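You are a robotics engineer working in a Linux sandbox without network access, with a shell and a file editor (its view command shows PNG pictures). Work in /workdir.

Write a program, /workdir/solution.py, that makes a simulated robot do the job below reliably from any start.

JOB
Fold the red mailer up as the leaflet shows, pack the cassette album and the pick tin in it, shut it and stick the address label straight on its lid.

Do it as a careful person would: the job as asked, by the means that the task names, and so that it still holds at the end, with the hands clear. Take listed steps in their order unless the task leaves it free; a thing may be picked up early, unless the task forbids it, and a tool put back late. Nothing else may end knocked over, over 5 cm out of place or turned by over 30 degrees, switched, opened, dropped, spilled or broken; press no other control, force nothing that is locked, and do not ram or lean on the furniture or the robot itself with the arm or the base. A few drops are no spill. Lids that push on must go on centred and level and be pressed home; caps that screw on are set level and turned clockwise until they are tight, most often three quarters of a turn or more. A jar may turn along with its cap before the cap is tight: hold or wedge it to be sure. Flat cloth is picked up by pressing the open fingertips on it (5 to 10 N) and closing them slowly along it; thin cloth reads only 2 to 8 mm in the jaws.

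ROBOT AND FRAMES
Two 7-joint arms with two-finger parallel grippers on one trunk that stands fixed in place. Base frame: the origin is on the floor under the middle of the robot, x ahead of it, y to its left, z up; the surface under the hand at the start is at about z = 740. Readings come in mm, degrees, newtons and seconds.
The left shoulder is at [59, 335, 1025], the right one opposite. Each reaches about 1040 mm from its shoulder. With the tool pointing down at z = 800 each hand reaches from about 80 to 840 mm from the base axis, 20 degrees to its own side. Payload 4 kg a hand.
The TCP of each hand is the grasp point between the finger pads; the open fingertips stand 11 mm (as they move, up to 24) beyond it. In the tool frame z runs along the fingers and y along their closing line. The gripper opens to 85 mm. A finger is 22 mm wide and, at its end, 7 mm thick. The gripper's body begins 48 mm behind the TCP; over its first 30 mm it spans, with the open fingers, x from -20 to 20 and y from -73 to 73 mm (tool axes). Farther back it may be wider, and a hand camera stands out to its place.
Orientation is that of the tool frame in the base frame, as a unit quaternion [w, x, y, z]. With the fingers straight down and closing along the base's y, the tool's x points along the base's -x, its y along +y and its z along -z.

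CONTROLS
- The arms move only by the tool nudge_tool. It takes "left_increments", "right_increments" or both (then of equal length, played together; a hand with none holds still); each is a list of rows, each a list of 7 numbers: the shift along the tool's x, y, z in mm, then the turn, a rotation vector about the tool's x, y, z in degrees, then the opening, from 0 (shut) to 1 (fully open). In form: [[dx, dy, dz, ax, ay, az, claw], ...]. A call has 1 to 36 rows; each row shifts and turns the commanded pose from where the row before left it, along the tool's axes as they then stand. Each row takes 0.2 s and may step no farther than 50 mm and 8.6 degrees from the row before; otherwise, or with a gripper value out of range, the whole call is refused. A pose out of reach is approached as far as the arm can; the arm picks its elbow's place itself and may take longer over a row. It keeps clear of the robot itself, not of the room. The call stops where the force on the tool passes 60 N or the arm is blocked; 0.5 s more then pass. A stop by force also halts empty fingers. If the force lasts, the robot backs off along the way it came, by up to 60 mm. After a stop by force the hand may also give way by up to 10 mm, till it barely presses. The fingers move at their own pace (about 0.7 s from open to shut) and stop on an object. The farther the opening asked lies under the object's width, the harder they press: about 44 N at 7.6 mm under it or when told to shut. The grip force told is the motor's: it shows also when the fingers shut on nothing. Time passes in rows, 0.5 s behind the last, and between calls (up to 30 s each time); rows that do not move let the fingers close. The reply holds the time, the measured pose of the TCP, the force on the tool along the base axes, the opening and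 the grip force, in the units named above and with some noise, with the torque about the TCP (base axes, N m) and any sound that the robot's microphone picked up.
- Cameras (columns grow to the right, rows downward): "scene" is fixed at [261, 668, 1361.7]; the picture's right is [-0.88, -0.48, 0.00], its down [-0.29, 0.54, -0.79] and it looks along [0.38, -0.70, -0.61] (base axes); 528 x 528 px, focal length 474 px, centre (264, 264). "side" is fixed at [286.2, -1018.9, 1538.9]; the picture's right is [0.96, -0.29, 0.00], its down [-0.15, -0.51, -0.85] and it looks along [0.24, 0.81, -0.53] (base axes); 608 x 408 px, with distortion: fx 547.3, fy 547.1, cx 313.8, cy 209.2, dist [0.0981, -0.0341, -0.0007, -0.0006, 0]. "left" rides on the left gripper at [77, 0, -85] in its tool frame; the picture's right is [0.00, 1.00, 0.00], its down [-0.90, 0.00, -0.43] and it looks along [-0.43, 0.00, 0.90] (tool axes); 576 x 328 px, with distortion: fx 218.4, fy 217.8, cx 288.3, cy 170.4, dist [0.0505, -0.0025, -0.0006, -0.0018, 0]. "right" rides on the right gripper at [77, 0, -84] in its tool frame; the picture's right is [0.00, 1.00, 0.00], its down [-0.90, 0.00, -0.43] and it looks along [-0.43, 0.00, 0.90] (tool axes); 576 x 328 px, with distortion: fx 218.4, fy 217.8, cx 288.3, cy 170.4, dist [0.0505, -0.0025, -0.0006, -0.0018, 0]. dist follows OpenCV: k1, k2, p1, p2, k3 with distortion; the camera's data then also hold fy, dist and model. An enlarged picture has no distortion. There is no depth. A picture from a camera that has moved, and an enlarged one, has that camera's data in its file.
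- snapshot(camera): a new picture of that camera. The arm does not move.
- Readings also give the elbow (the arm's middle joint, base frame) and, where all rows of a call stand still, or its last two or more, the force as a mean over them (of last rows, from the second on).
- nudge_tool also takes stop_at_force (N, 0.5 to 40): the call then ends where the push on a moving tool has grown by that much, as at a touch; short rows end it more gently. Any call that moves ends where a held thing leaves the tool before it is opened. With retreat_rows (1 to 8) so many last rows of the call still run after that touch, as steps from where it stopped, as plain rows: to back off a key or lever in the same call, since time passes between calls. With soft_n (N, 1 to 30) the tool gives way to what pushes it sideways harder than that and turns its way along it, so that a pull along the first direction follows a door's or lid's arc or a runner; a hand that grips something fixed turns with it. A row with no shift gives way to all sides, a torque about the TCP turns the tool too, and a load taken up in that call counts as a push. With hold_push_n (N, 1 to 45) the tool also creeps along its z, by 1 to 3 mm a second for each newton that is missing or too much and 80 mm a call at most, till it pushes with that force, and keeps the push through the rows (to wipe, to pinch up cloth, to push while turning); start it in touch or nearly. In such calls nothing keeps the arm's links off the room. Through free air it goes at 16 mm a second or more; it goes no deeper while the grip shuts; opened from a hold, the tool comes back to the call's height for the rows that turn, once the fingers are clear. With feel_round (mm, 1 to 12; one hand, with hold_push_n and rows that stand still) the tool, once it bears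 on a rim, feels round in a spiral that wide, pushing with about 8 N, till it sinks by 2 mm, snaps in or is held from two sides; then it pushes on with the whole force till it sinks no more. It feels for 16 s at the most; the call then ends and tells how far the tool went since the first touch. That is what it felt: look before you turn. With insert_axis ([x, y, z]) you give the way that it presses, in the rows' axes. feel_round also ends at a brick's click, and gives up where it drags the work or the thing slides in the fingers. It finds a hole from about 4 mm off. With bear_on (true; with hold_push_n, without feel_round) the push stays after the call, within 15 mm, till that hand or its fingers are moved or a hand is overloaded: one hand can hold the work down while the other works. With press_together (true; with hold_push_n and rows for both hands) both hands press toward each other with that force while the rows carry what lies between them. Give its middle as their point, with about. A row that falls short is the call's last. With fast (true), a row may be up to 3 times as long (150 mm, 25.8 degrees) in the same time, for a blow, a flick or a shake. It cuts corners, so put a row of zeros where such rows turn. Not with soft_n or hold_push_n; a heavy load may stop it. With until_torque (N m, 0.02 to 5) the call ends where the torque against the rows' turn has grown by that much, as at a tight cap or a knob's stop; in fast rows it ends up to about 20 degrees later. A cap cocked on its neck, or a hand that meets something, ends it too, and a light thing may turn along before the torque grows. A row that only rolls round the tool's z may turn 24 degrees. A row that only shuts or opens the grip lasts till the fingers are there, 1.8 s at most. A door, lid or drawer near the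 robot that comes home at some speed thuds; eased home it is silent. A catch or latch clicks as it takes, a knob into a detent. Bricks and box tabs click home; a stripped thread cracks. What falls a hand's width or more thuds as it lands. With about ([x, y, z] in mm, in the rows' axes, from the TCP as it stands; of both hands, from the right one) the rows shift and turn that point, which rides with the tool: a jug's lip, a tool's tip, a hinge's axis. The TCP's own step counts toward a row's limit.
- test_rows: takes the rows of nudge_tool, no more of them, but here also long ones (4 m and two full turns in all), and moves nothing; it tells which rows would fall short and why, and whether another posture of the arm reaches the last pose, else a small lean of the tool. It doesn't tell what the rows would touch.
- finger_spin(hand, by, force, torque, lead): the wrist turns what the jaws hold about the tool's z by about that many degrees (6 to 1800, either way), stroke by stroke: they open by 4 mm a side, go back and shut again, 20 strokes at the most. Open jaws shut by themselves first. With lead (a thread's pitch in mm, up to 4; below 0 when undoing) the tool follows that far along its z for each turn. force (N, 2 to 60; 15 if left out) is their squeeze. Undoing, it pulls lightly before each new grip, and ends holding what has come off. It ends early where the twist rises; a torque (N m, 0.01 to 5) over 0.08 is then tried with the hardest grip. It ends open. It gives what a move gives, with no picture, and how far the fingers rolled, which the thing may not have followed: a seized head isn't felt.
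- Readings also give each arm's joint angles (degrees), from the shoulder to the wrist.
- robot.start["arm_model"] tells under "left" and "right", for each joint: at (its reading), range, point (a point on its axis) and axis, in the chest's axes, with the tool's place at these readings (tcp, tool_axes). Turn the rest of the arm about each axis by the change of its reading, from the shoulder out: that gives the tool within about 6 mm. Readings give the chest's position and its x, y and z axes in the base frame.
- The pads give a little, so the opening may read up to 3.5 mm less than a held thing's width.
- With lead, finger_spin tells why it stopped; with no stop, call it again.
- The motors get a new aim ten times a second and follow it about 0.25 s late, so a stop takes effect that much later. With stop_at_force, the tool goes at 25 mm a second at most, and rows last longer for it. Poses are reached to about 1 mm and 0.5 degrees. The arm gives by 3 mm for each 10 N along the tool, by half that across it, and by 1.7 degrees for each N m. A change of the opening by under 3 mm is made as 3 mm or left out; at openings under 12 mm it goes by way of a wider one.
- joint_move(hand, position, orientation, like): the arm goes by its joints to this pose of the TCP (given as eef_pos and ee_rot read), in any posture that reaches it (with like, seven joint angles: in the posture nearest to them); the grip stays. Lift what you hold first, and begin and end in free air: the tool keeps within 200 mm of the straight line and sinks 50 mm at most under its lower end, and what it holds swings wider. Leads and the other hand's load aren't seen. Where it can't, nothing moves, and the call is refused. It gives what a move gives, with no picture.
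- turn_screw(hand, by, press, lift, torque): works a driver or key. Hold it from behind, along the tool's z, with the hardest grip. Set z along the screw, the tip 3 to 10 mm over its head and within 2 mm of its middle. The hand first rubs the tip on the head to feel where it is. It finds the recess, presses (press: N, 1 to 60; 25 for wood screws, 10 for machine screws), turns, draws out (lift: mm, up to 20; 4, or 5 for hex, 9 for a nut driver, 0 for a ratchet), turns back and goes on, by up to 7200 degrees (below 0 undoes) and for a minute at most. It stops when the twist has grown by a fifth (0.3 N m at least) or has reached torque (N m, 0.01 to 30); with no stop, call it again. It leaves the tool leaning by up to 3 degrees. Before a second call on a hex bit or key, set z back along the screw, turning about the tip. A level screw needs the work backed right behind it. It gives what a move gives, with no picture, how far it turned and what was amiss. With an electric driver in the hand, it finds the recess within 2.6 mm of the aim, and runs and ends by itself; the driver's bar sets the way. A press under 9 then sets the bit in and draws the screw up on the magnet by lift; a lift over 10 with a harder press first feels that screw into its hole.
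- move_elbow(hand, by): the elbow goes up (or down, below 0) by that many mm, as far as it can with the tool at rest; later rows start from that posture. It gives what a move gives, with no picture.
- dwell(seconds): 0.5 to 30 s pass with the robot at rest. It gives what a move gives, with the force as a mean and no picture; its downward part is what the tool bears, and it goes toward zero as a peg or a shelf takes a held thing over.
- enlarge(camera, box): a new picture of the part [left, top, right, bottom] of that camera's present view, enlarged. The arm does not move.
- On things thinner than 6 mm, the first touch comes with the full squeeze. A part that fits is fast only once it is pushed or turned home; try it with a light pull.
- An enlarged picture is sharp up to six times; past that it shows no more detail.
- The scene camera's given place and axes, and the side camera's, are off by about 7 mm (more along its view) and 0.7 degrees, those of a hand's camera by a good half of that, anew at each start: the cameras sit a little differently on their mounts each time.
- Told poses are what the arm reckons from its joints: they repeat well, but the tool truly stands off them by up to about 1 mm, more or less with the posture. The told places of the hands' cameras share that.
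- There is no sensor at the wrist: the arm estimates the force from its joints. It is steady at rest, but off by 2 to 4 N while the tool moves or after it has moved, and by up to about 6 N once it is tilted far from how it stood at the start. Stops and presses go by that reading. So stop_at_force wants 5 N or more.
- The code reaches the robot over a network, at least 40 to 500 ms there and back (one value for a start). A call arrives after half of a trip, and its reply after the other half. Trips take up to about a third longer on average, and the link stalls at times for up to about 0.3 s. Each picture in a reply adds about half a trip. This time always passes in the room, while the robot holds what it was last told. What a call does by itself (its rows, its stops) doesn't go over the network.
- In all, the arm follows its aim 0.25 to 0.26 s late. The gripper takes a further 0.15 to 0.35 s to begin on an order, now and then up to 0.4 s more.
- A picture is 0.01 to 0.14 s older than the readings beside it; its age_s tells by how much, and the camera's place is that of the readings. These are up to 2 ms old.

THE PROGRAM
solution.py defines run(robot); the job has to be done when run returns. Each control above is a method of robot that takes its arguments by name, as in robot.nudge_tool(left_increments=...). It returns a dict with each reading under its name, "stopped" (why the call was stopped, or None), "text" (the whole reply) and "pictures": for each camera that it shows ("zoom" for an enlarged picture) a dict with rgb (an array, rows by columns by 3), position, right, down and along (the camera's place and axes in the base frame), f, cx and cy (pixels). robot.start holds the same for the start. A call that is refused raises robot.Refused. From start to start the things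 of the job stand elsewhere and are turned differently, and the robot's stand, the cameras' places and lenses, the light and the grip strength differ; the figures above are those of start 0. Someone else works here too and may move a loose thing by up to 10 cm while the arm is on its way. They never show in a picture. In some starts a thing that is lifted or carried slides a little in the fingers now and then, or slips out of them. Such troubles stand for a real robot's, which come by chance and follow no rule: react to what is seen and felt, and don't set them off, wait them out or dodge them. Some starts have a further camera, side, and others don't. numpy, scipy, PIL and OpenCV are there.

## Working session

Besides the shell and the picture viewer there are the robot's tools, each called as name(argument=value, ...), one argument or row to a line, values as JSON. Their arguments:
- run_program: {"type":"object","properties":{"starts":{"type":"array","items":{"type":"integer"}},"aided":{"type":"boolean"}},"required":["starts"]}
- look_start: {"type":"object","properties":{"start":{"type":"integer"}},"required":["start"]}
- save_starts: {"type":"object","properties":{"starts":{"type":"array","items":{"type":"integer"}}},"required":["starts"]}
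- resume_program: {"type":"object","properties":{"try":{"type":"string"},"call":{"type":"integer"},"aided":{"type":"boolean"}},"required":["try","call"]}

Start 0 reads:
time_s: 0.0
left_eef_pos: [482.4, 248.4, 1069.2]
left_ee_rot: [0.0, -0.001, 1.0, 0.0]
left_ft_force: [0.0, 0.0, 0.0]
left_wrist_torque: [0.0, 0.0, 0.0]
left_finger_gap: 85.0
left_finger_force: 0.1
left_joint angles: [-13.4, 20.1, -35.0, 81.5, 11.4, 82.0, 158.4]
left_elbow: [194.9, 369.0, 1421.0]
right_eef_pos: [520.9, -155.4, 975.5]
right_ee_rot: [0.0, 0.0, 1.0, 0.0]
right_ft_force: [0.0, 0.0, 0.0]
right_wrist_torque: [0.0, 0.0, 0.0]
right_finger_gap: 85.0
right_finger_force: 0.0
right_joint angles: [-4.3, 34.6, -42.7, 81.4, 23.8, 73.2, 139.8]
right_elbow: [294.9, -354.0, 1372.9]
chest position: [-0.0, -0.0, 1024.8]
chest axes: [[1.0, 0.0004, 0.0], [-0.0004, 1.0, 0.0], [0.0, 0.0, 1.0]]
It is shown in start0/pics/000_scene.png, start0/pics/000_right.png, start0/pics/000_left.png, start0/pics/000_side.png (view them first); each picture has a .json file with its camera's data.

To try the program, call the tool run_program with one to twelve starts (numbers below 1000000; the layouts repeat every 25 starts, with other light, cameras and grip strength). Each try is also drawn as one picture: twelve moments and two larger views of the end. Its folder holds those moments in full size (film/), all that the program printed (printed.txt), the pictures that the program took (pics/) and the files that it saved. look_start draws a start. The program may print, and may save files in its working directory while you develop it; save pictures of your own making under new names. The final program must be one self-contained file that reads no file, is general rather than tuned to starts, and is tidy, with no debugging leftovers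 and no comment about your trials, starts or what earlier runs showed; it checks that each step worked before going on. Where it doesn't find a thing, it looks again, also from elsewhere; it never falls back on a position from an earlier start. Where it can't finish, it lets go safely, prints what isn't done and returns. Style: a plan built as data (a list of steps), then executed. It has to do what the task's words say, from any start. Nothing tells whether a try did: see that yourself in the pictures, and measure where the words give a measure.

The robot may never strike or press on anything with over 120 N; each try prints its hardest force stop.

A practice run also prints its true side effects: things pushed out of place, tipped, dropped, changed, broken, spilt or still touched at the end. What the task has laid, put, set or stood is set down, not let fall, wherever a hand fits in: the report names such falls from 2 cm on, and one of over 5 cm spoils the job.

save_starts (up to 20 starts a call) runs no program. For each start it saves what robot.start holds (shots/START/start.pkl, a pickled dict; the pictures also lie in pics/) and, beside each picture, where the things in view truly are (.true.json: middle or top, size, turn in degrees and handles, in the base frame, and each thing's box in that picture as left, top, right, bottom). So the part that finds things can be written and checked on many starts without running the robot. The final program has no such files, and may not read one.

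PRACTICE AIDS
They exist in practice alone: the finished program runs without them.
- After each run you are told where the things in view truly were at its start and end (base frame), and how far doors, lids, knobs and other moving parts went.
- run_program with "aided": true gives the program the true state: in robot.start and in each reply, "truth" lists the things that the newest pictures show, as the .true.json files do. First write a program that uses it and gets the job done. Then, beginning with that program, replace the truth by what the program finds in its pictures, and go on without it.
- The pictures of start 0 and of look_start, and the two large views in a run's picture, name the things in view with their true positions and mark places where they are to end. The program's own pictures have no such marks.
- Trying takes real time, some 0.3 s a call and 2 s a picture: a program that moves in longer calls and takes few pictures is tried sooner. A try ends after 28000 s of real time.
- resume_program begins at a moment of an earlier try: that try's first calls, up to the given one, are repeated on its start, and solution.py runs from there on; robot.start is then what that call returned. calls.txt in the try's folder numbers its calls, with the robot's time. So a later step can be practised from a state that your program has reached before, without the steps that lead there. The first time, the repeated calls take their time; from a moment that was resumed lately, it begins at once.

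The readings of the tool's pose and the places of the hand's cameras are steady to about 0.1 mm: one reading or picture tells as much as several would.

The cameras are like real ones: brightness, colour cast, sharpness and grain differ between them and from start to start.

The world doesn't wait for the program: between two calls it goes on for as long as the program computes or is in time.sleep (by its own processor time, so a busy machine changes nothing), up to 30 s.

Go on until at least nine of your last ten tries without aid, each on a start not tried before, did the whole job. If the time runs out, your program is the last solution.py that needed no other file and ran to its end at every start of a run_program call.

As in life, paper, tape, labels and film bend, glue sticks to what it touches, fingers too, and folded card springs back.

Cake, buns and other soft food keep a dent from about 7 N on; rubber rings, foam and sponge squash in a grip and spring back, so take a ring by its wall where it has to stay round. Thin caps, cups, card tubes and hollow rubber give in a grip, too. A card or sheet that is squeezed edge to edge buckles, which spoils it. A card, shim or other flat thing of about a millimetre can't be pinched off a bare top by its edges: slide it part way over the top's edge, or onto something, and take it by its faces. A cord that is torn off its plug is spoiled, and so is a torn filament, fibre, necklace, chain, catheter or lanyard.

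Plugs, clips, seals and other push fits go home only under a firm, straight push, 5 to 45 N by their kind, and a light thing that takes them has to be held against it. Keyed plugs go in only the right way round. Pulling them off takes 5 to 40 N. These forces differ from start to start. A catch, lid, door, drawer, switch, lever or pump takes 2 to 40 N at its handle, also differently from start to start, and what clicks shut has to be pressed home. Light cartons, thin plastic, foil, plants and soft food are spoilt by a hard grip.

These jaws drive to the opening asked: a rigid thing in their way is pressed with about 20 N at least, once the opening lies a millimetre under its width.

```bash
cd /workdir; ls -laR . | head -50; nproc; free -g; python3 -c "import cv2, scipy, numpy; print(cv2.__version__, scipy.__version__, numpy.__version__)"; for f in start0/pics/*.json; do echo $f; cat $f; echo; done
```

```text
.:
total 16
drwxr-xr-x  4 agent agent 4096 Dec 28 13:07 .
drwxr-xr-x 22 root  root  4096 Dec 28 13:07 ..
drwxr-xr-x  2 agent agent 4096 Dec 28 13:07 pics
drwxr-xr-x  3 agent agent 4096 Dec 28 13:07 start0

./pics:
total 8
drwxr-xr-x 2 agent agent 4096 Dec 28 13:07 .
drwxr-xr-x 4 agent agent 4096 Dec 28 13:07 ..

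./start0:
total 12
drwxr-xr-x 3 agent agent 4096 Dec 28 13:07 .
drwxr-xr-x 4 agent agent 4096 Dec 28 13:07 ..
drwxr-xr-x 2 agent agent 4096 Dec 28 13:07 pics

./start0/pics:
total 1196
drwxr-xr-x 2 agent agent   4096 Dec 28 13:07 .
drwxr-xr-x 3 agent agent   4096 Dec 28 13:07 ..
-rw-r--r-- 1 agent agent    273 Jan  1  1970 000_left.json
-rw-r--r-- 1 agent agent 240151 Jan  1  1970 000_left.png
-rw-r--r-- 1 agent agent    275 Jan  1  1970 000_right.json
-rw-r--r-- 1 agent agent 260232 Jan  1  1970 000_right.png
-rw-r--r-- 1 agent agent    196 Jan  1  1970 000_scene.json
-rw-r--r-- 1 agent agent 362699 Jan  1  1970 000_scene.png
-rw-r--r-- 1 agent agent    277 Jan  1  1970 000_side.json
-rw-r--r-- 1 agent agent 329035 Jan  1  1970 000_side.png
2
               total        used        free      shared  buff/cache   available
Mem:               3           0           3           0           0           3
Swap:              0           0           0
4.12.0 1.16.1 2.3.5
start0/pics/000_left.json
{"position": [405.7, 248.2, 1154.5], "right": [-0.0011, 1.0, 0.0002], "down": [0.9034, 0.0009, 0.4287], "along": [0.4287, 0.0006, -0.9034], "f": 218.4, "cx": 288.3, "cy": 170.4, "fy": 217.8, "dist": [0.0505, -0.0025, -0.0006, -0.0018, 0], "model": "radial", "age_s": 0.069}
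start0/pics/000_right.json
{"position": [444.2, -154.9, 1060.5], "right": [-0.0002, 1.0, -0.0007], "down": [0.9033, 0.0005, 0.4291], "along": [0.4291, -0.0005, -0.9033], "f": 218.4, "cx": 288.3, "cy": 170.4, "fy": 217.8, "dist": [0.0505, -0.0025, -0.0006, -0.0018, 0], "model": "radial", "age_s": 0.07}
start0/pics/000_scene.json
{"position": [261.0, 668.0, 1361.7], "right": [-0.8783, -0.4782, 0.0], "down": [-0.2916, 0.5357, -0.7925], "along": [0.3789, -0.696, -0.6099], "f": 473.8, "cx": 264.0, "cy": 264.0, "age_s": 0.074}
start0/pics/000_side.json
{"position": [286.2, -1018.9, 1538.9], "right": [0.9579, -0.287, 0.0], "down": [-0.1531, -0.5109, -0.8459], "along": [0.2427, 0.8103, -0.5333], "f": 547.3, "cx": 313.8, "cy": 209.2, "fy": 547.1, "dist": [0.0981, -0.0341, -0.0007, -0.0006, 0], "model": "radial", "age_s": 0.082}
```

View /workdir/start0/pics/000_scene.png

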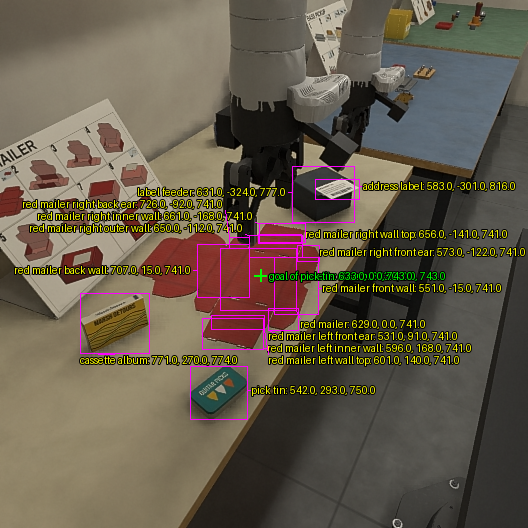

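View /workdir/start0/pics/000_right.png

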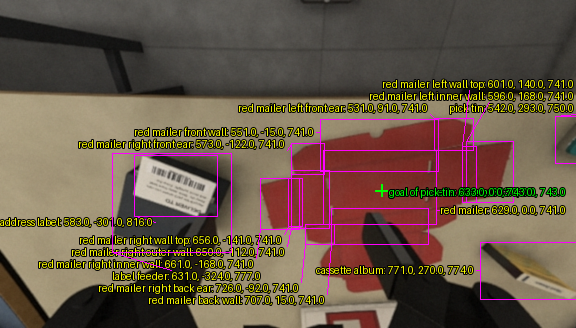

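View /workdir/start0/pics/000_left.png

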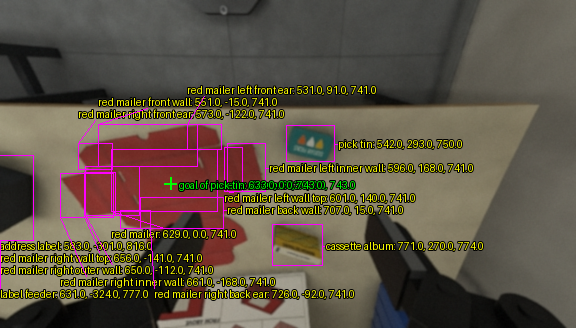

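View /workdir/start0/pics/000_side.png

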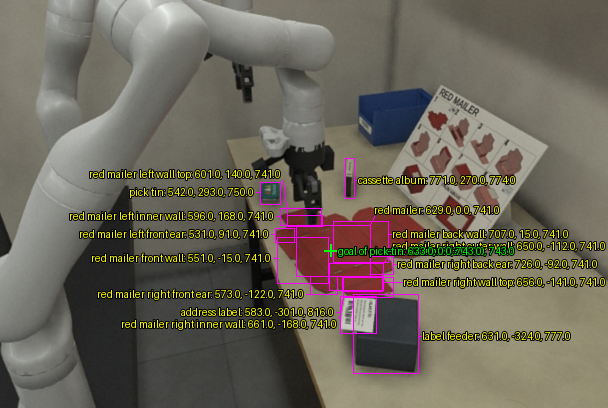

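save_starts(
  starts=[0,1,2,3,4,5,6,7,8,9,10,11,12],
)

```text
shots/0: start.pkl, pics/000_scene.true.json, pics/000_right.true.json, pics/000_left.true.json, pics/000_side.true.json
shots/1: start.pkl, pics/000_scene.true.json, pics/000_right.true.json, pics/000_left.true.json, pics/000_side.true.json
shots/2: start.pkl, pics/000_scene.true.json, pics/000_right.true.json, pics/000_left.true.json, pics/000_side.true.json
shots/3: start.pkl, pics/000_scene.true.json, pics/000_right.true.json, pics/000_left.true.json, pics/000_side.true.json
shots/4: start.pkl, pics/000_scene.true.json, pics/000_right.true.json, pics/000_left.true.json, pics/000_side.true.json
shots/5: start.pkl, pics/000_scene.true.json, pics/000_right.true.json, pics/000_left.true.json, pics/000_side.true.json
shots/6: start.pkl, pics/000_scene.true.json, pics/000_right.true.json, pics/000_left.true.json, pics/000_side.true.json
shots/7: start.pkl, pics/000_scene.true.json, pics/000_right.true.json, pics/000_left.true.json, pics/000_side.true.json
shots/8: start.pkl, pics/000_scene.true.json, pics/000_right.true.json, pics/000_left.true.json, pics/000_side.true.json
shots/9: start.pkl, pics/000_scene.true.json, pics/000_right.true.json, pics/000_left.true.json, pics/000_side.true.json
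shots/10: start.pkl, pics/000_scene.true.json, pics/000_right.true.json, pics/000_left.true.json, pics/000_side.true.json
shots/11: start.pkl, pics/000_scene.true.json, pics/000_right.true.json, pics/000_left.true.json, pics/000_side.true.json
shots/12: start.pkl, pics/000_scene.true.json, pics/000_right.true.json, pics/000_left.true.json, pics/000_side.true.json
```

```bash
cd /workdir; ls shots/0 shots/0/pics; cat shots/0/pics/000_scene.true.json; python3 -c "
import pickle
d=pickle.load(open('shots/0/start.pkl','rb'))
for k,v in d.items():
    if k=='pictures':
        for c,p in v.items(): print(c,{a:(b.shape if a=='rgb' else b) for a,b in p.items()})
    else: print(k,v)
"
```

```text
shots/0:
pics
start.pkl

shots/0/pics:
000_left.json
000_left.png
000_left.true.json
000_right.json
000_right.png
000_right.true.json
000_scene.json
000_scene.png
000_scene.true.json
000_side.json
000_side.png
000_side.true.json
{"time_s": 0.0, "things": [{"name": "red mailer", "centre": [629.0, 0.0, 741.0], "size": [176.0, 108.0, 3.0], "yaw": -79.0, "tilt": 0, "foot_top_z": [740.0, 743.0], "box": [220, 248, 296, 310]}, {"name": "cassette album", "centre": [771.0, 270.0, 774.0], "size": [109.0, 17.0, 69.0], "yaw": -113.0, "tilt": 0, "foot_top_z": [740.0, 809.0], "box": [80, 293, 149, 353]}, {"name": "red mailer inside", "top": [633.0, 0.0, 743.0], "size": [132.0, 81.0], "yaw": -79.0}, {"name": "pick tin", "centre": [542.0, 293.0, 750.0], "size": [83.0, 53.0, 20.0], "yaw": -105.0, "tilt": 0, "foot_top_z": [740.0, 760.0], "box": [190, 366, 247, 419]}, {"name": "address label", "centre": [583.0, -301.0, 816.0], "size": [90.0, 60.0, 0.0], "yaw": -116.0, "tilt": 0, "foot_top_z": [815.0, 816.0], "box": [315, 179, 359, 199]}, {"name": "red mailer right front ear", "centre": [573.0, -122.0,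 741.0], "handles": [[580.0, -139.0, 741.0]], "moves": "turns", "axis": [-0.98, -0.19, 0.0], "pivot": [566.0, -99.0, 741.0], "now": -0.0, "shut_open": [90.0, 0.0], "box": [297, 245, 319, 261]}, {"name": "red mailer right wall top", "centre": [656.0, -141.0, 741.0], "moves": "turns", "axis": [-0.98, -0.19, 0.0], "pivot": [655.0, -137.0, 741.0], "now": 0.0, "shut_open": [90.0, 0.0], "box": [258, 234, 301, 243]}, {"name": "red mailer right outer wall", "centre": [650.0, -112.0, 741.0], "moves": "turns", "axis": [-0.98, -0.19, 0.0], "pivot": [646.0, -87.0, 741.0], "now": -0.0, "shut_open": [90.0, 0.0], "box": [249, 235, 302, 257]}, {"name": "red mailer right inner wall", "centre": [661.0, -168.0, 741.0], "handles": [[665.0, -185.0, 741.0]], "moves": "turns", "axis": [-0.98, -0.19, 0.0], "pivot": [657.0, -144.0, 741.0], "now": 0.0, "shut_open": [90.0, 0.0], "box": [259, 223, 305, 242]}, {"name": "red mailer front wall", "centre": [551.0, -15.0, 741.0], "moves": "turns", "axis": [-0.19, 0.98, 0.0], "pivot": [576.0, -11.0, 741.0], "now": 0.0, "shut_open": [90.0, 0.0], "box": [274, 257, 318, 314]}, {"name": "label feeder", "centre": [631.0, -324.0, 777.0], "size": [120.0, 118.0, 75.0], "yaw": -116.0, "tilt": 0, "foot_top_z": [740.0, 815.0], "box": [292, 166, 354, 222]}, {"name": "red mailer right back ear", "centre": [726.0, -92.0, 741.0], "handles": [[726.0, -111.0, 741.0]], "moves": "turns", "axis": [-0.98, -0.19, 0.0], "pivot": [724.0, -68.0, 741.0], "now": 0.0, "shut_open": [90.0, 0.0], "box": [229, 237, 249, 248]}, {"name": "red mailer left front ear", "centre": [531.0, 91.0, 741.0], "handles": [[532.0, 110.0, 741.0]], "moves": "turns", "axis": [0.98, 0.19, 0.0], "pivot": [534.0, 68.0, 741.0], "now": -0.0, "shut_open": [90.0, 0.0], "box": [268, 308, 298, 330]}, {"name": "red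 mailer back wall", "centre": [707.0, 15.0, 741.0], "moves": "turns", "axis": [0.19, -0.98, 0.0], "pivot": [682.0, 10.0, 741.0], "now": -0.0, "shut_open": [90.0, 0.0], "box": [197, 244, 249, 297]}, {"name": "red mailer left inner wall", "centre": [596.0, 168.0, 741.0], "handles": [[593.0, 185.0, 741.0]], "moves": "turns", "axis": [0.98, 0.19, 0.0], "pivot": [601.0, 143.0, 741.0], "now": 0.0, "shut_open": [90.0, 0.0], "box": [202, 318, 263, 349]}, {"name": "red mailer left wall top", "centre": [601.0, 140.0, 741.0], "moves": "turns", "axis": [0.98, 0.19, 0.0], "pivot": [602.0, 136.0, 741.0], "now": 0.0, "shut_open": [90.0, 0.0], "box": [211, 315, 264, 329]}]}stopped None
text time_s: 0.0
left_eef_pos: [482.4, 248.4, 1069.2]
left_ee_rot: [0.0, -0.001, 1.0, 0.0]
left_ft_force: [0.0, 0.0, 0.0]
left_wrist_torque: [0.0, 0.0, 0.0]
left_finger_gap: 85.0
left_finger_force: 0.1
left_joint angles: [-13.4, 20.1, -35.0, 81.5, 11.4, 82.0, 158.4]
left_elbow: [194.9, 369.0, 1421.0]
right_eef_pos: [520.9, -155.4, 975.5]
right_ee_rot: [0.0, 0.0, 1.0, 0.0]
right_ft_force: [0.0, 0.0, 0.0]
right_wrist_torque: [0.0, 0.0, 0.0]
right_finger_gap: 85.0
right_finger_force: 0.0
right_joint angles: [-4.3, 34.6, -42.7, 81.4, 23.8, 73.2, 139.8]
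right_elbow: [294.9, -354.0, 1372.9]
chest position: [-0.0, -0.0, 1024.8]
chest axes: [[1.0, 0.0004, 0.0], [-0.0004, 1.0, 0.0], [0.0, 0.0, 1.0]]
time_s 0.0
left_eef_pos [482.4, 248.4, 1069.2]
left_ee_rot [0.0, -0.001, 1.0, 0.0]
left_ft_force [0.0, 0.0, 0.0]
left_wrist_torque [0.0, 0.0, 0.0]
left_finger_gap 85.0
left_finger_force 0.1
left_joint angles [-13.4, 20.1, -35.0, 81.5, 11.4, 82.0, 158.4]
left_elbow [194.9, 369.0, 1421.0]
right_eef_pos [520.9, -155.4, 975.5]
right_ee_rot [0.0, 0.0, 1.0, 0.0]
right_ft_force [0.0, 0.0, 0.0]
right_wrist_torque [0.0, 0.0, 0.0]
right_finger_gap 85.0
right_finger_force 0.0
right_joint angles [-4.3, 34.6, -42.7, 81.4, 23.8, 73.2, 139.8]
right_elbow [294.9, -354.0, 1372.9]
chest position [-0.0, -0.0, 1024.8]
chest axes [[1.0, 0.0004, 0.0], [-0.0004, 1.0, 0.0], [0.0, 0.0, 1.0]]
scene {'position': array([ 261. ,  668. , 1361.7]), 'right': array([-0.8783, -0.4782,  0.    ]), 'down': array([-0.2916,  0.5357, -0.7925]), 'along': array([ 0.3789, -0.696 , -0.6099]), 'f': 473.8, 'cx': 264.0, 'cy': 264.0, 'age_s': 0.074, 'rgb': (528, 528, 3)}
right {'position': array([ 444.2, -154.9, 1060.5]), 'right': array([-2.e-04,  1.e+00, -7.e-04]), 'down': array([9.033e-01, 5.000e-04, 4.291e-01]), 'along': array([ 4.291e-01, -5.000e-04, -9.033e-01]), 'f': 218.4, 'cx': 288.3, 'cy': 170.4, 'fy': 217.8, 'dist': array([ 0.0505, -0.0025, -0.0006, -0.0018,  0.    ]), 'model': 'radial', 'age_s': 0.07, 'rgb': (328, 576, 3)}
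left {'position': array([ 405.7,  248.2, 1154.5]), 'right': array([-1.1e-03,  1.0e+00,  2.0e-04]), 'down': array([9.034e-01, 9.000e-04, 4.287e-01]), 'along': array([ 4.287e-01,  6.000e-04, -9.034e-01]), 'f': 218.4, 'cx': 288.3, 'cy': 170.4, 'fy': 217.8, 'dist': array([ 0.0505, -0.0025, -0.0006, -0.0018,  0.    ]), 'model': 'radial', 'age_s': 0.069, 'rgb': (328, 576, 3)}
side {'position': array([  286.2, -1018.9,  1538.9]), 'right': array([ 0.9579, -0.287 ,  0.    ]), 'down': array([-0.1531, -0.5109, -0.8459]), 'along': array([ 0.2427,  0.8103, -0.5333]), 'f': 547.3, 'cx': 313.8, 'cy': 209.2, 'fy': 547.1, 'dist': array([ 0.0981, -0.0341, -0.0007, -0.0006,  0.    ]), 'model': 'radial', 'age_s': 0.082, 'rgb': (408, 608, 3)}
arm_model {'left': {'at': [-13.36, 20.05, -35.0, 81.52, 11.45, 82.01, 158.36], 'range': [[-175.0, 175.0], [-126.0, 126.0], [-175.0, 175.0], [2.0, 145.0], [-175.0, 175.0], [-117.0, 117.0], [-175.0, 175.0]], 'point': [[60.0, 330.0, -128.4], [58.8, 335.2, 0.0], [127.5, 358.1, 197.6], [195.5, 368.9, 396.5], [385.3, 287.0, 368.7], [482.8, 248.3, 354.0], [482.6, 248.1, 186.5]], 'axis': [[0.0, 0.0, -1.0], [-0.231, 0.973, 0.0], [0.3336, 0.0792, 0.9394], [0.335, 0.9214, -0.1967], [0.9207, -0.3645, -0.1392], [0.3681, 0.9298, -0.0002], [-0.0003, 0.0, -1.0]], 'slides': [False, False, False, False, False, False, False], 'tcp': [482.6, 248.1, 44.5], 'tool_axes': [[-1.0, -0.0007, 0.0003], [-0.0007, 1.0, 0.0], [-0.0003, 0.0, -1.0]]}, 'right': {'at': [-4.27, 34.63, -42.68, 81.36, 23.78, 73.21, 139.82], 'range': [[-175.0, 175.0], [-126.0, 126.0], [-175.0, 175.0], [2.0, 145.0], [-175.0, 175.0], [-117.0, 117.0], [-175.0, 175.0]], 'point': [[60.0, -330.0, -128.4], [59.6, -335.4, 0.0], [178.3, -350.6, 173.1], [294.4, -354.6, 348.7], [443.6, -221.0, 290.8], [521.0, -155.4, 260.2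], [520.9, -155.4, 92.7]], 'axis': [[0.0, 0.0, 1.0], [0.0745, 0.9972, 0.0], [-0.5667, 0.0423, -0.8228], [-0.5015, 0.7746, 0.3853], [-0.7314, -0.6175, 0.2894], [-0.6453, 0.764, -0.0007], [-0.0001, 0.0009, 1.0]], 'slides': [False, False, False, False, False, False, False], 'tcp': [520.9, -155.5, -49.3], 'tool_axes': [[-1.0, 0.0, -0.0001], [0.0, 1.0, -0.0009], [0.0001, -0.0009, -1.0]]}}
```

save_starts(
  starts=[13,14,15,16,17,18,19,20,21,22,23,24],
)

```text
shots/13: start.pkl, pics/000_scene.true.json, pics/000_right.true.json, pics/000_left.true.json, pics/000_side.true.json
shots/14: start.pkl, pics/000_scene.true.json, pics/000_right.true.json, pics/000_left.true.json, pics/000_side.true.json
shots/15: start.pkl, pics/000_scene.true.json, pics/000_right.true.json, pics/000_left.true.json, pics/000_side.true.json
shots/16: start.pkl, pics/000_scene.true.json, pics/000_right.true.json, pics/000_left.true.json, pics/000_side.true.json
shots/17: start.pkl, pics/000_scene.true.json, pics/000_right.true.json, pics/000_left.true.json, pics/000_side.true.json
shots/18: start.pkl, pics/000_scene.true.json, pics/000_right.true.json, pics/000_left.true.json, pics/000_side.true.json
shots/19: start.pkl, pics/000_scene.true.json, pics/000_right.true.json, pics/000_left.true.json, pics/000_side.true.json
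shots/20: start.pkl, pics/000_scene.true.json, pics/000_right.true.json, pics/000_left.true.json, pics/000_side.true.json
shots/21: start.pkl, pics/000_scene.true.json, pics/000_right.true.json, pics/000_left.true.json, pics/000_side.true.json
shots/22: start.pkl, pics/000_scene.true.json, pics/000_right.true.json, pics/000_left.true.json, pics/000_side.true.json
shots/23: start.pkl, pics/000_scene.true.json, pics/000_right.true.json, pics/000_left.true.json, pics/000_side.true.json
shots/24: start.pkl, pics/000_scene.true.json, pics/000_right.true.json, pics/000_left.true.json, pics/000_side.true.json
```

```bash
cd /workdir; mkdir -p tools view; cat > tools/summ.py <<'E'
import json,glob,pickle,numpy as np
from PIL import Image
ims=[]
for s in range(25):
    T={}
    for f in glob.glob(f'shots/{s}/pics/*.true.json'):
        for t in json.load(open(f))['things']: T[t['name']]=t
    d=pickle.load(open(f'shots/{s}/start.pkl','rb'))
    print('==',s,list(d['pictures']), d['left_eef_pos'],d['right_eef_pos'],d['chest position'],d['pictures']['scene']['position'])
    for n,t in T.items():
        if 'moves' in t or 'inside' in n: continue
        print('   ',n,t.get('centre',t.get('top')),t['size'],t['yaw'])
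    ims.append(d['pictures']['scene']['rgb'])
print([i.shape for i in ims])
for k in range(3):
    W=Image.new('RGB',(3*528,3*528))
    for j,i in enumerate(ims[k*9:k*9+9]):
        W.paste(Image.fromarray(i).resize((528,528)),((j%3)*528,(j//3)*528))
    W.save(f'view/scenes{k}.png')
E
python3 tools/summ.py
```

```text
== 0 ['scene', 'right', 'left', 'side'] [482.4, 248.4, 1069.2] [520.9, -155.4, 975.5] [-0.0, -0.0, 1024.8] [ 261.   668.  1361.7]
    red mailer [629.0, 0.0, 741.0] [176.0, 108.0, 3.0] -79.0
    cassette album [771.0, 270.0, 774.0] [109.0, 17.0, 69.0] -113.0
    pick tin [542.0, 293.0, 750.0] [83.0, 53.0, 20.0] -105.0
    address label [583.0, -301.0, 816.0] [90.0, 60.0, 0.0] -116.0
    label feeder [631.0, -324.0, 777.0] [120.0, 118.0, 75.0] -116.0
== 1 ['scene', 'right', 'left', 'side'] [449.4, 306.8, 1050.3] [438.9, -136.8, 1076.1] [0.0, -0.0, 1024.8] [  280.8 -1081.9  1563.4]
    red mailer [635.0, 69.0, 741.0] [176.0, 108.0, 3.0] -92.0
    cassette album [701.0, 368.0, 774.0] [109.0, 17.0, 69.0] -107.0
    pick tin [584.0, 322.0, 750.0] [83.0, 53.0, 20.0] -82.0
    address label [583.0, -342.0, 816.0] [90.0, 60.0, 0.0] -68.0
    label feeder [632.0, -323.0, 777.0] [120.0, 118.0, 75.0] -68.0
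== 2 ['scene', 'right', 'left', 'side'] [475.1, 264.2, 1071.7] [442.6, -124.0, 1045.7] [-0.0, 0.0, 1024.8] [ 427.5 -460.6 1606.4]
    red mailer [594.0, 12.0, 741.0] [176.0, 108.0, 3.0] -89.0
    cassette album [828.0, 301.0, 774.0] [109.0, 17.0, 69.0] -86.0
    pick tin [553.0, 328.0, 750.0] [83.0, 53.0, 20.0] -86.0
    address label [756.0, -213.0, 816.0] [90.0, 60.0, 0.0] -101.0
== 3 ['scene', 'right', 'left', 'side'] [465.8, 280.2, 1019.6] [451.8, -84.9, 1076.0] [0.2, -0.0, 1024.8] [ 534.5  560.5 1658.6]
    red mailer [609.0, 116.0, 741.0] [176.0, 108.0, 3.0] -94.0
    cassette album [772.0, 279.0, 774.0] [109.0, 17.0, 69.0] -93.0
    pick tin [660.0, 362.0, 750.0] [83.0, 53.0, 20.0] -70.0
    address label [655.0, -332.0, 816.0] [90.0, 60.0, 0.0] -78.0
== 4 ['scene', 'right', 'left', 'side'] [503.4, 204.6, 1045.0] [428.3, -167.1, 1084.6] [-0.1, 0.0, 1024.8] [ 479.3 -509.1 1600.4]
    red mailer [626.0, 10.0, 741.0] [176.0, 108.0, 3.0] -79.0
    cassette album [750.0, 226.0, 774.0] [109.0, 17.0, 69.0] -54.0
    pick tin [609.0, 302.0, 750.0] [83.0, 53.0, 20.0] -83.0
    address label [727.0, -303.0, 816.0] [90.0, 60.0, 0.0] -95.0
== 5 ['scene', 'right', 'left', 'side'] [448.8, 99.4, 1047.8] [509.0, -365.8, 1024.1] [0.1, 0.1, 1024.7] [ 324.4  644.1 1828.8]
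    red mailer [637.0, -169.0, 741.0] [176.0, 108.0, 3.0] -76.0
    cassette album [853.0, 137.0, 774.0] [109.0, 17.0, 69.0] -51.0
    pick tin [598.0, 176.0, 750.0] [83.0, 53.0, 20.0] -96.0
    address label [745.0, -376.0, 816.0] [90.0, 60.0, 0.0] -109.0
    label feeder [795.0, -393.0, 777.0] [120.0, 118.0, 75.0] -109.0
== 6 ['scene', 'right', 'left', 'side'] [497.5, 218.8, 997.0] [520.0, -158.5, 1007.0] [-0.2, -0.0, 1024.6] [ 686.2 -597.  1614.5]
    red mailer [622.0, 0.0, 741.0] [176.0, 108.0, 3.0] -103.0
    cassette album [755.0, 170.0, 774.0] [109.0, 17.0, 69.0] -77.0
    pick tin [731.0, 318.0, 750.0] [83.0, 53.0, 20.0] -82.0
    address label [770.0, -359.0, 816.0] [90.0, 60.0, 0.0] -112.0
== 7 ['scene', 'right', 'left', 'side'] [433.9, 327.7, 1072.3] [533.7, -103.4, 1003.6] [0.0, -0.1, 1024.6] [ 433.2  631.2 1533.6]
    red mailer [593.0, 71.0, 741.0] [176.0, 108.0, 3.0] -92.0
    cassette album [747.0, 345.0, 774.0] [109.0, 17.0, 69.0] -52.0
    pick tin [593.0, 347.0, 750.0] [83.0, 53.0, 20.0] -89.0
    address label [722.0, -218.0, 816.0] [90.0, 60.0, 0.0] -103.0
    label feeder [774.0, -230.0, 777.0] [120.0, 118.0, 75.0] -103.0
== 8 ['scene', 'right', 'left', 'side'] [496.3, 222.0, 1064.2] [510.7, -186.2, 1000.3] [0.0, 0.1, 1024.5] [ 394.4  651.  1394.2]
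    red mailer [601.0, 23.0, 741.0] [176.0, 108.0, 3.0] -89.0
    cassette album [824.0, 297.0, 774.0] [109.0, 17.0, 69.0] -81.0
    pick tin [722.0, 261.0, 750.0] [83.0, 53.0, 20.0] -66.0
    address label [732.0, -233.0, 816.0] [90.0, 60.0, 0.0] -115.0
    label feeder [780.0, -256.0, 777.0] [120.0, 118.0, 75.0] -115.0
== 9 ['scene', 'right', 'left', 'side'] [469.0, 274.2, 1048.8] [430.4, -162.7, 1075.2] [0.0, 0.0, 1024.8] [ 434.7  622.4 1558. ]
    red mailer [621.0, 7.0, 741.0] [176.0, 108.0, 3.0] -89.0
    cassette album [808.0, 332.0, 774.0] [109.0, 17.0, 69.0] -58.0
    pick tin [569.0, 314.0, 750.0] [83.0, 53.0, 20.0] -96.0
    address label [719.0, -250.0, 816.0] [90.0, 60.0, 0.0] -104.0
== 10 ['scene', 'right', 'left', 'side'] [487.2, 240.7, 1047.7] [527.7, -128.1, 991.0] [0.0, 0.1, 1024.7] [ 669.6 -679.9 1452.4]
    red mailer [604.0, 15.0, 741.0] [176.0, 108.0, 3.0] -90.0
    cassette album [835.0, 283.0, 774.0] [109.0, 17.0, 69.0] -95.0
    pick tin [761.0, 259.0, 750.0] [83.0, 53.0, 20.0] -67.0
    address label [787.0, -325.0, 816.0] [90.0, 60.0, 0.0] -90.0
== 11 ['scene', 'right', 'left', 'side'] [394.5, 664.9, 1017.6] [512.6, -181.0, 1042.8] [-0.1, 0.2, 1025.0] [ 324.5  639.5 1759.6]
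    red mailer [592.0, -14.0, 741.0] [176.0, 108.0, 3.0] -94.0
    cassette album [822.0, 237.0, 774.0] [109.0, 17.0, 69.0] -63.0
    pick tin [733.0, 228.0, 750.0] [83.0, 53.0, 20.0] -69.0
    address label [677.0, -316.0, 816.0] [90.0, 60.0, 0.0] -70.0
    label feeder [727.0, -298.0, 777.0] [120.0, 118.0, 75.0] -70.0
== 12 ['scene', 'right', 'left', 'side'] [485.1, 244.7, 1000.0] [449.7, -95.4, 1053.7] [-0.2, 0.1, 1024.7] [ 484.7 -547.1 1545.9]
    red mailer [641.0, 78.0, 741.0] [176.0, 108.0, 3.0] -113.0
    cassette album [746.0, 385.0, 774.0] [109.0, 17.0, 69.0] -94.0
    pick tin [569.0, 324.0, 750.0] [83.0, 53.0, 20.0] -118.0
    address label [690.0, -298.0, 816.0] [90.0, 60.0, 0.0] -126.0
== 13 ['scene', 'right', 'left', 'side'] [496.7, 219.8, 1047.3] [499.7, -214.4, 979.4] [0.0, 0.2, 1024.8] [ 589.4  576.9 1620.6]
    red mailer [627.0, 11.0, 741.0] [176.0, 108.0, 3.0] -99.0
    cassette album [749.0, 223.0, 774.0] [109.0, 17.0, 69.0] -122.0
    pick tin [649.0, 362.0, 750.0] [83.0, 53.0, 20.0] -103.0
    address label [707.0, -270.0, 816.0] [90.0, 60.0, 0.0] -77.0
    label feeder [759.0, -258.0, 777.0] [120.0, 118.0, 75.0] -77.0
== 14 ['scene', 'right', 'left', 'side'] [499.9, 213.5, 1036.2] [508.6, -191.9, 1009.6] [0.0, -0.0, 1024.8] [ 513.2 -533.  1548.6]
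    red mailer [613.0, -23.0, 741.0] [176.0, 108.0, 3.0] -115.0
    cassette album [729.0, 234.0, 774.0] [109.0, 17.0, 69.0] -83.0
    pick tin [545.0, 286.0, 750.0] [83.0, 53.0, 20.0] -88.0
    address label [788.0, -247.0, 816.0] [90.0, 60.0, 0.0] -114.0
== 15 ['scene', 'right', 'left', 'side'] [487.7, 240.1, 1063.8] [518.6, -163.4, 1014.5] [0.0, 0.1, 1024.8] [ 597.3 -662.9 1378.9]
    red mailer [606.0, 1.0, 741.0] [176.0, 108.0, 3.0] -89.0
    cassette album [866.0, 232.0, 774.0] [109.0, 17.0, 69.0] -95.0
    pick tin [745.0, 328.0, 750.0] [83.0, 53.0, 20.0] -109.0
    address label [788.0, -256.0, 816.0] [90.0, 60.0, 0.0] -63.0
== 16 ['scene', 'right', 'left', 'side'] [463.7, 284.4, 1068.6] [506.5, -197.3, 1023.9] [-0.2, 0.1, 1024.8] [ 569.9  776.9 1459.9]
    red mailer [612.0, 17.0, 741.0] [176.0, 108.0, 3.0] -93.0
    cassette album [836.0, 221.0, 774.0] [109.0, 17.0, 69.0] -116.0
    pick tin [626.0, 358.0, 750.0] [83.0, 53.0, 20.0] -111.0
    address label [693.0, -290.0, 816.0] [90.0, 60.0, 0.0] -94.0
    label feeder [746.0, -294.0, 777.0] [120.0, 118.0, 75.0] -94.0
== 17 ['scene', 'right', 'left', 'side'] [495.3, 223.7, 1006.7] [494.8, -225.5, 1028.3] [0.0, 0.0, 1024.9] [ 574.3  701.9 1422.5]
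    red mailer [595.0, -31.0, 741.0] [176.0, 108.0, 3.0] -84.0
    cassette album [859.0, 250.0, 774.0] [109.0, 17.0, 69.0] -110.0
    pick tin [722.0, 334.0, 750.0] [83.0, 53.0, 20.0] -92.0
    address label [739.0, -320.0, 816.0] [90.0, 60.0, 0.0] -54.0
== 18 ['scene', 'right', 'left', 'side'] [498.5, 216.5, 1021.0] [483.6, -247.9, 1018.2] [-0.4, -0.2, 1024.9] [   87.6 -1244.5  1922.3]
    red mailer [626.0, -30.0, 741.0] [176.0, 108.0, 3.0] -74.0
    cassette album [781.0, 236.0, 774.0] [109.0, 17.0, 69.0] -110.0
    pick tin [542.0, 293.0, 750.0] [83.0, 53.0, 20.0] -101.0
    address label [571.0, -350.0, 816.0] [90.0, 60.0, 0.0] -76.0
    label feeder [623.0, -338.0, 777.0] [120.0, 118.0, 75.0] -76.0
== 19 ['scene', 'right', 'left', 'side'] [493.1, 229.2, 1002.8] [441.8, -128.3, 1075.7] [-0.0, -0.0, 1025.0] [ 482.1 -604.1 1445.8]
    red mailer [598.0, -20.0, 741.0] [176.0, 108.0, 3.0] -84.0
    cassette album [828.0, 255.0, 774.0] [109.0, 17.0, 69.0] -70.0
    pick tin [713.0, 318.0, 750.0] [83.0, 53.0, 20.0] -84.0
    address label [789.0, -235.0, 816.0] [90.0, 60.0, 0.0] -122.0
== 20 ['scene', 'right', 'left', 'side'] [480.4, 254.6, 993.9] [520.4, -156.5, 999.3] [-0.0, -0.1, 1024.9] [ 599.5 -712.4 1453.4]
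    red mailer [607.0, 14.0, 741.0] [176.0, 108.0, 3.0] -77.0
    cassette album [770.0, 229.0, 774.0] [109.0, 17.0, 69.0] -109.0
    pick tin [631.0, 379.0, 750.0] [83.0, 53.0, 20.0] -121.0
    address label [652.0, -322.0, 816.0] [90.0, 60.0, 0.0] -123.0
== 21 ['scene', 'right', 'left', 'side'] [479.2, 318.8, 1058.9] [514.3, -175.3, 988.1] [0.1, 0.0, 1024.8] [ 521.9  462.8 1611.5]
    red mailer [629.0, 70.0, 741.0] [176.0, 108.0, 3.0] -99.0
    cassette album [842.0, 225.0, 774.0] [109.0, 17.0, 69.0] -86.0
    pick tin [774.0, 271.0, 750.0] [83.0, 53.0, 20.0] -100.0
    address label [759.0, -323.0, 816.0] [90.0, 60.0, 0.0] -67.0
== 22 ['scene', 'right', 'left', 'side'] [482.8, 250.1, 1002.2] [433.6, -154.1, 1083.7] [0.0, -0.2, 1024.7] [ 291.4 -553.2 1331.8]
    red mailer [633.0, 1.0, 741.0] [176.0, 108.0, 3.0] -85.0
    cassette album [741.0, 218.0, 774.0] [109.0, 17.0, 69.0] -69.0
    pick tin [746.0, 333.0, 750.0] [83.0, 53.0, 20.0] -102.0
    address label [728.0, -198.0, 816.0] [90.0, 60.0, 0.0] -106.0
== 23 ['scene', 'right', 'left', 'side'] [455.3, 296.7, 1056.2] [503.6, -203.9, 1016.5] [-0.1, -0.0, 1024.7] [ 611.2  604.3 1595.1]
    red mailer [620.0, 30.0, 741.0] [176.0, 108.0, 3.0] -92.0
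    cassette album [773.0, 263.0, 774.0] [109.0, 17.0, 69.0] -103.0
    pick tin [615.0, 322.0, 750.0] [83.0, 53.0, 20.0] -72.0
    address label [619.0, -346.0, 816.0] [90.0, 60.0, 0.0] -66.0
    label feeder [668.0, -325.0, 777.0] [120.0, 118.0, 75.0] -66.0
== 24 ['scene', 'right', 'left', 'side'] [540.8, 317.3, 1000.3] [535.6, -93.6, 996.4] [0.1, -0.0, 1024.7] [ 985.6  476.4 1585.8]
    red mailer [614.0, 78.0, 741.0] [176.0, 108.0, 3.0] -111.0
    cassette album [706.0, 371.0, 774.0] [109.0, 17.0, 69.0] -108.0
    pick tin [634.0, 357.0, 750.0] [83.0, 53.0, 20.0] -98.0
    address label [763.0, -253.0, 816.0] [90.0, 60.0, 0.0] -124.0
[(528, 528, 3), (528, 528, 3), (528, 528, 3), (528, 528, 3), (528, 528, 3), (528, 528, 3), (528, 528, 3), (528, 528, 3), (528, 528, 3), (528, 528, 3), (528, 528, 3), (528, 528, 3), (528, 528, 3), (528, 528, 3), (528, 528, 3), (528, 528, 3), (528, 528, 3), (528, 528, 3), (528, 528, 3), (528, 528, 3), (528, 528, 3), (528, 528, 3), (528, 528, 3), (528, 528, 3), (528, 528, 3)]
```

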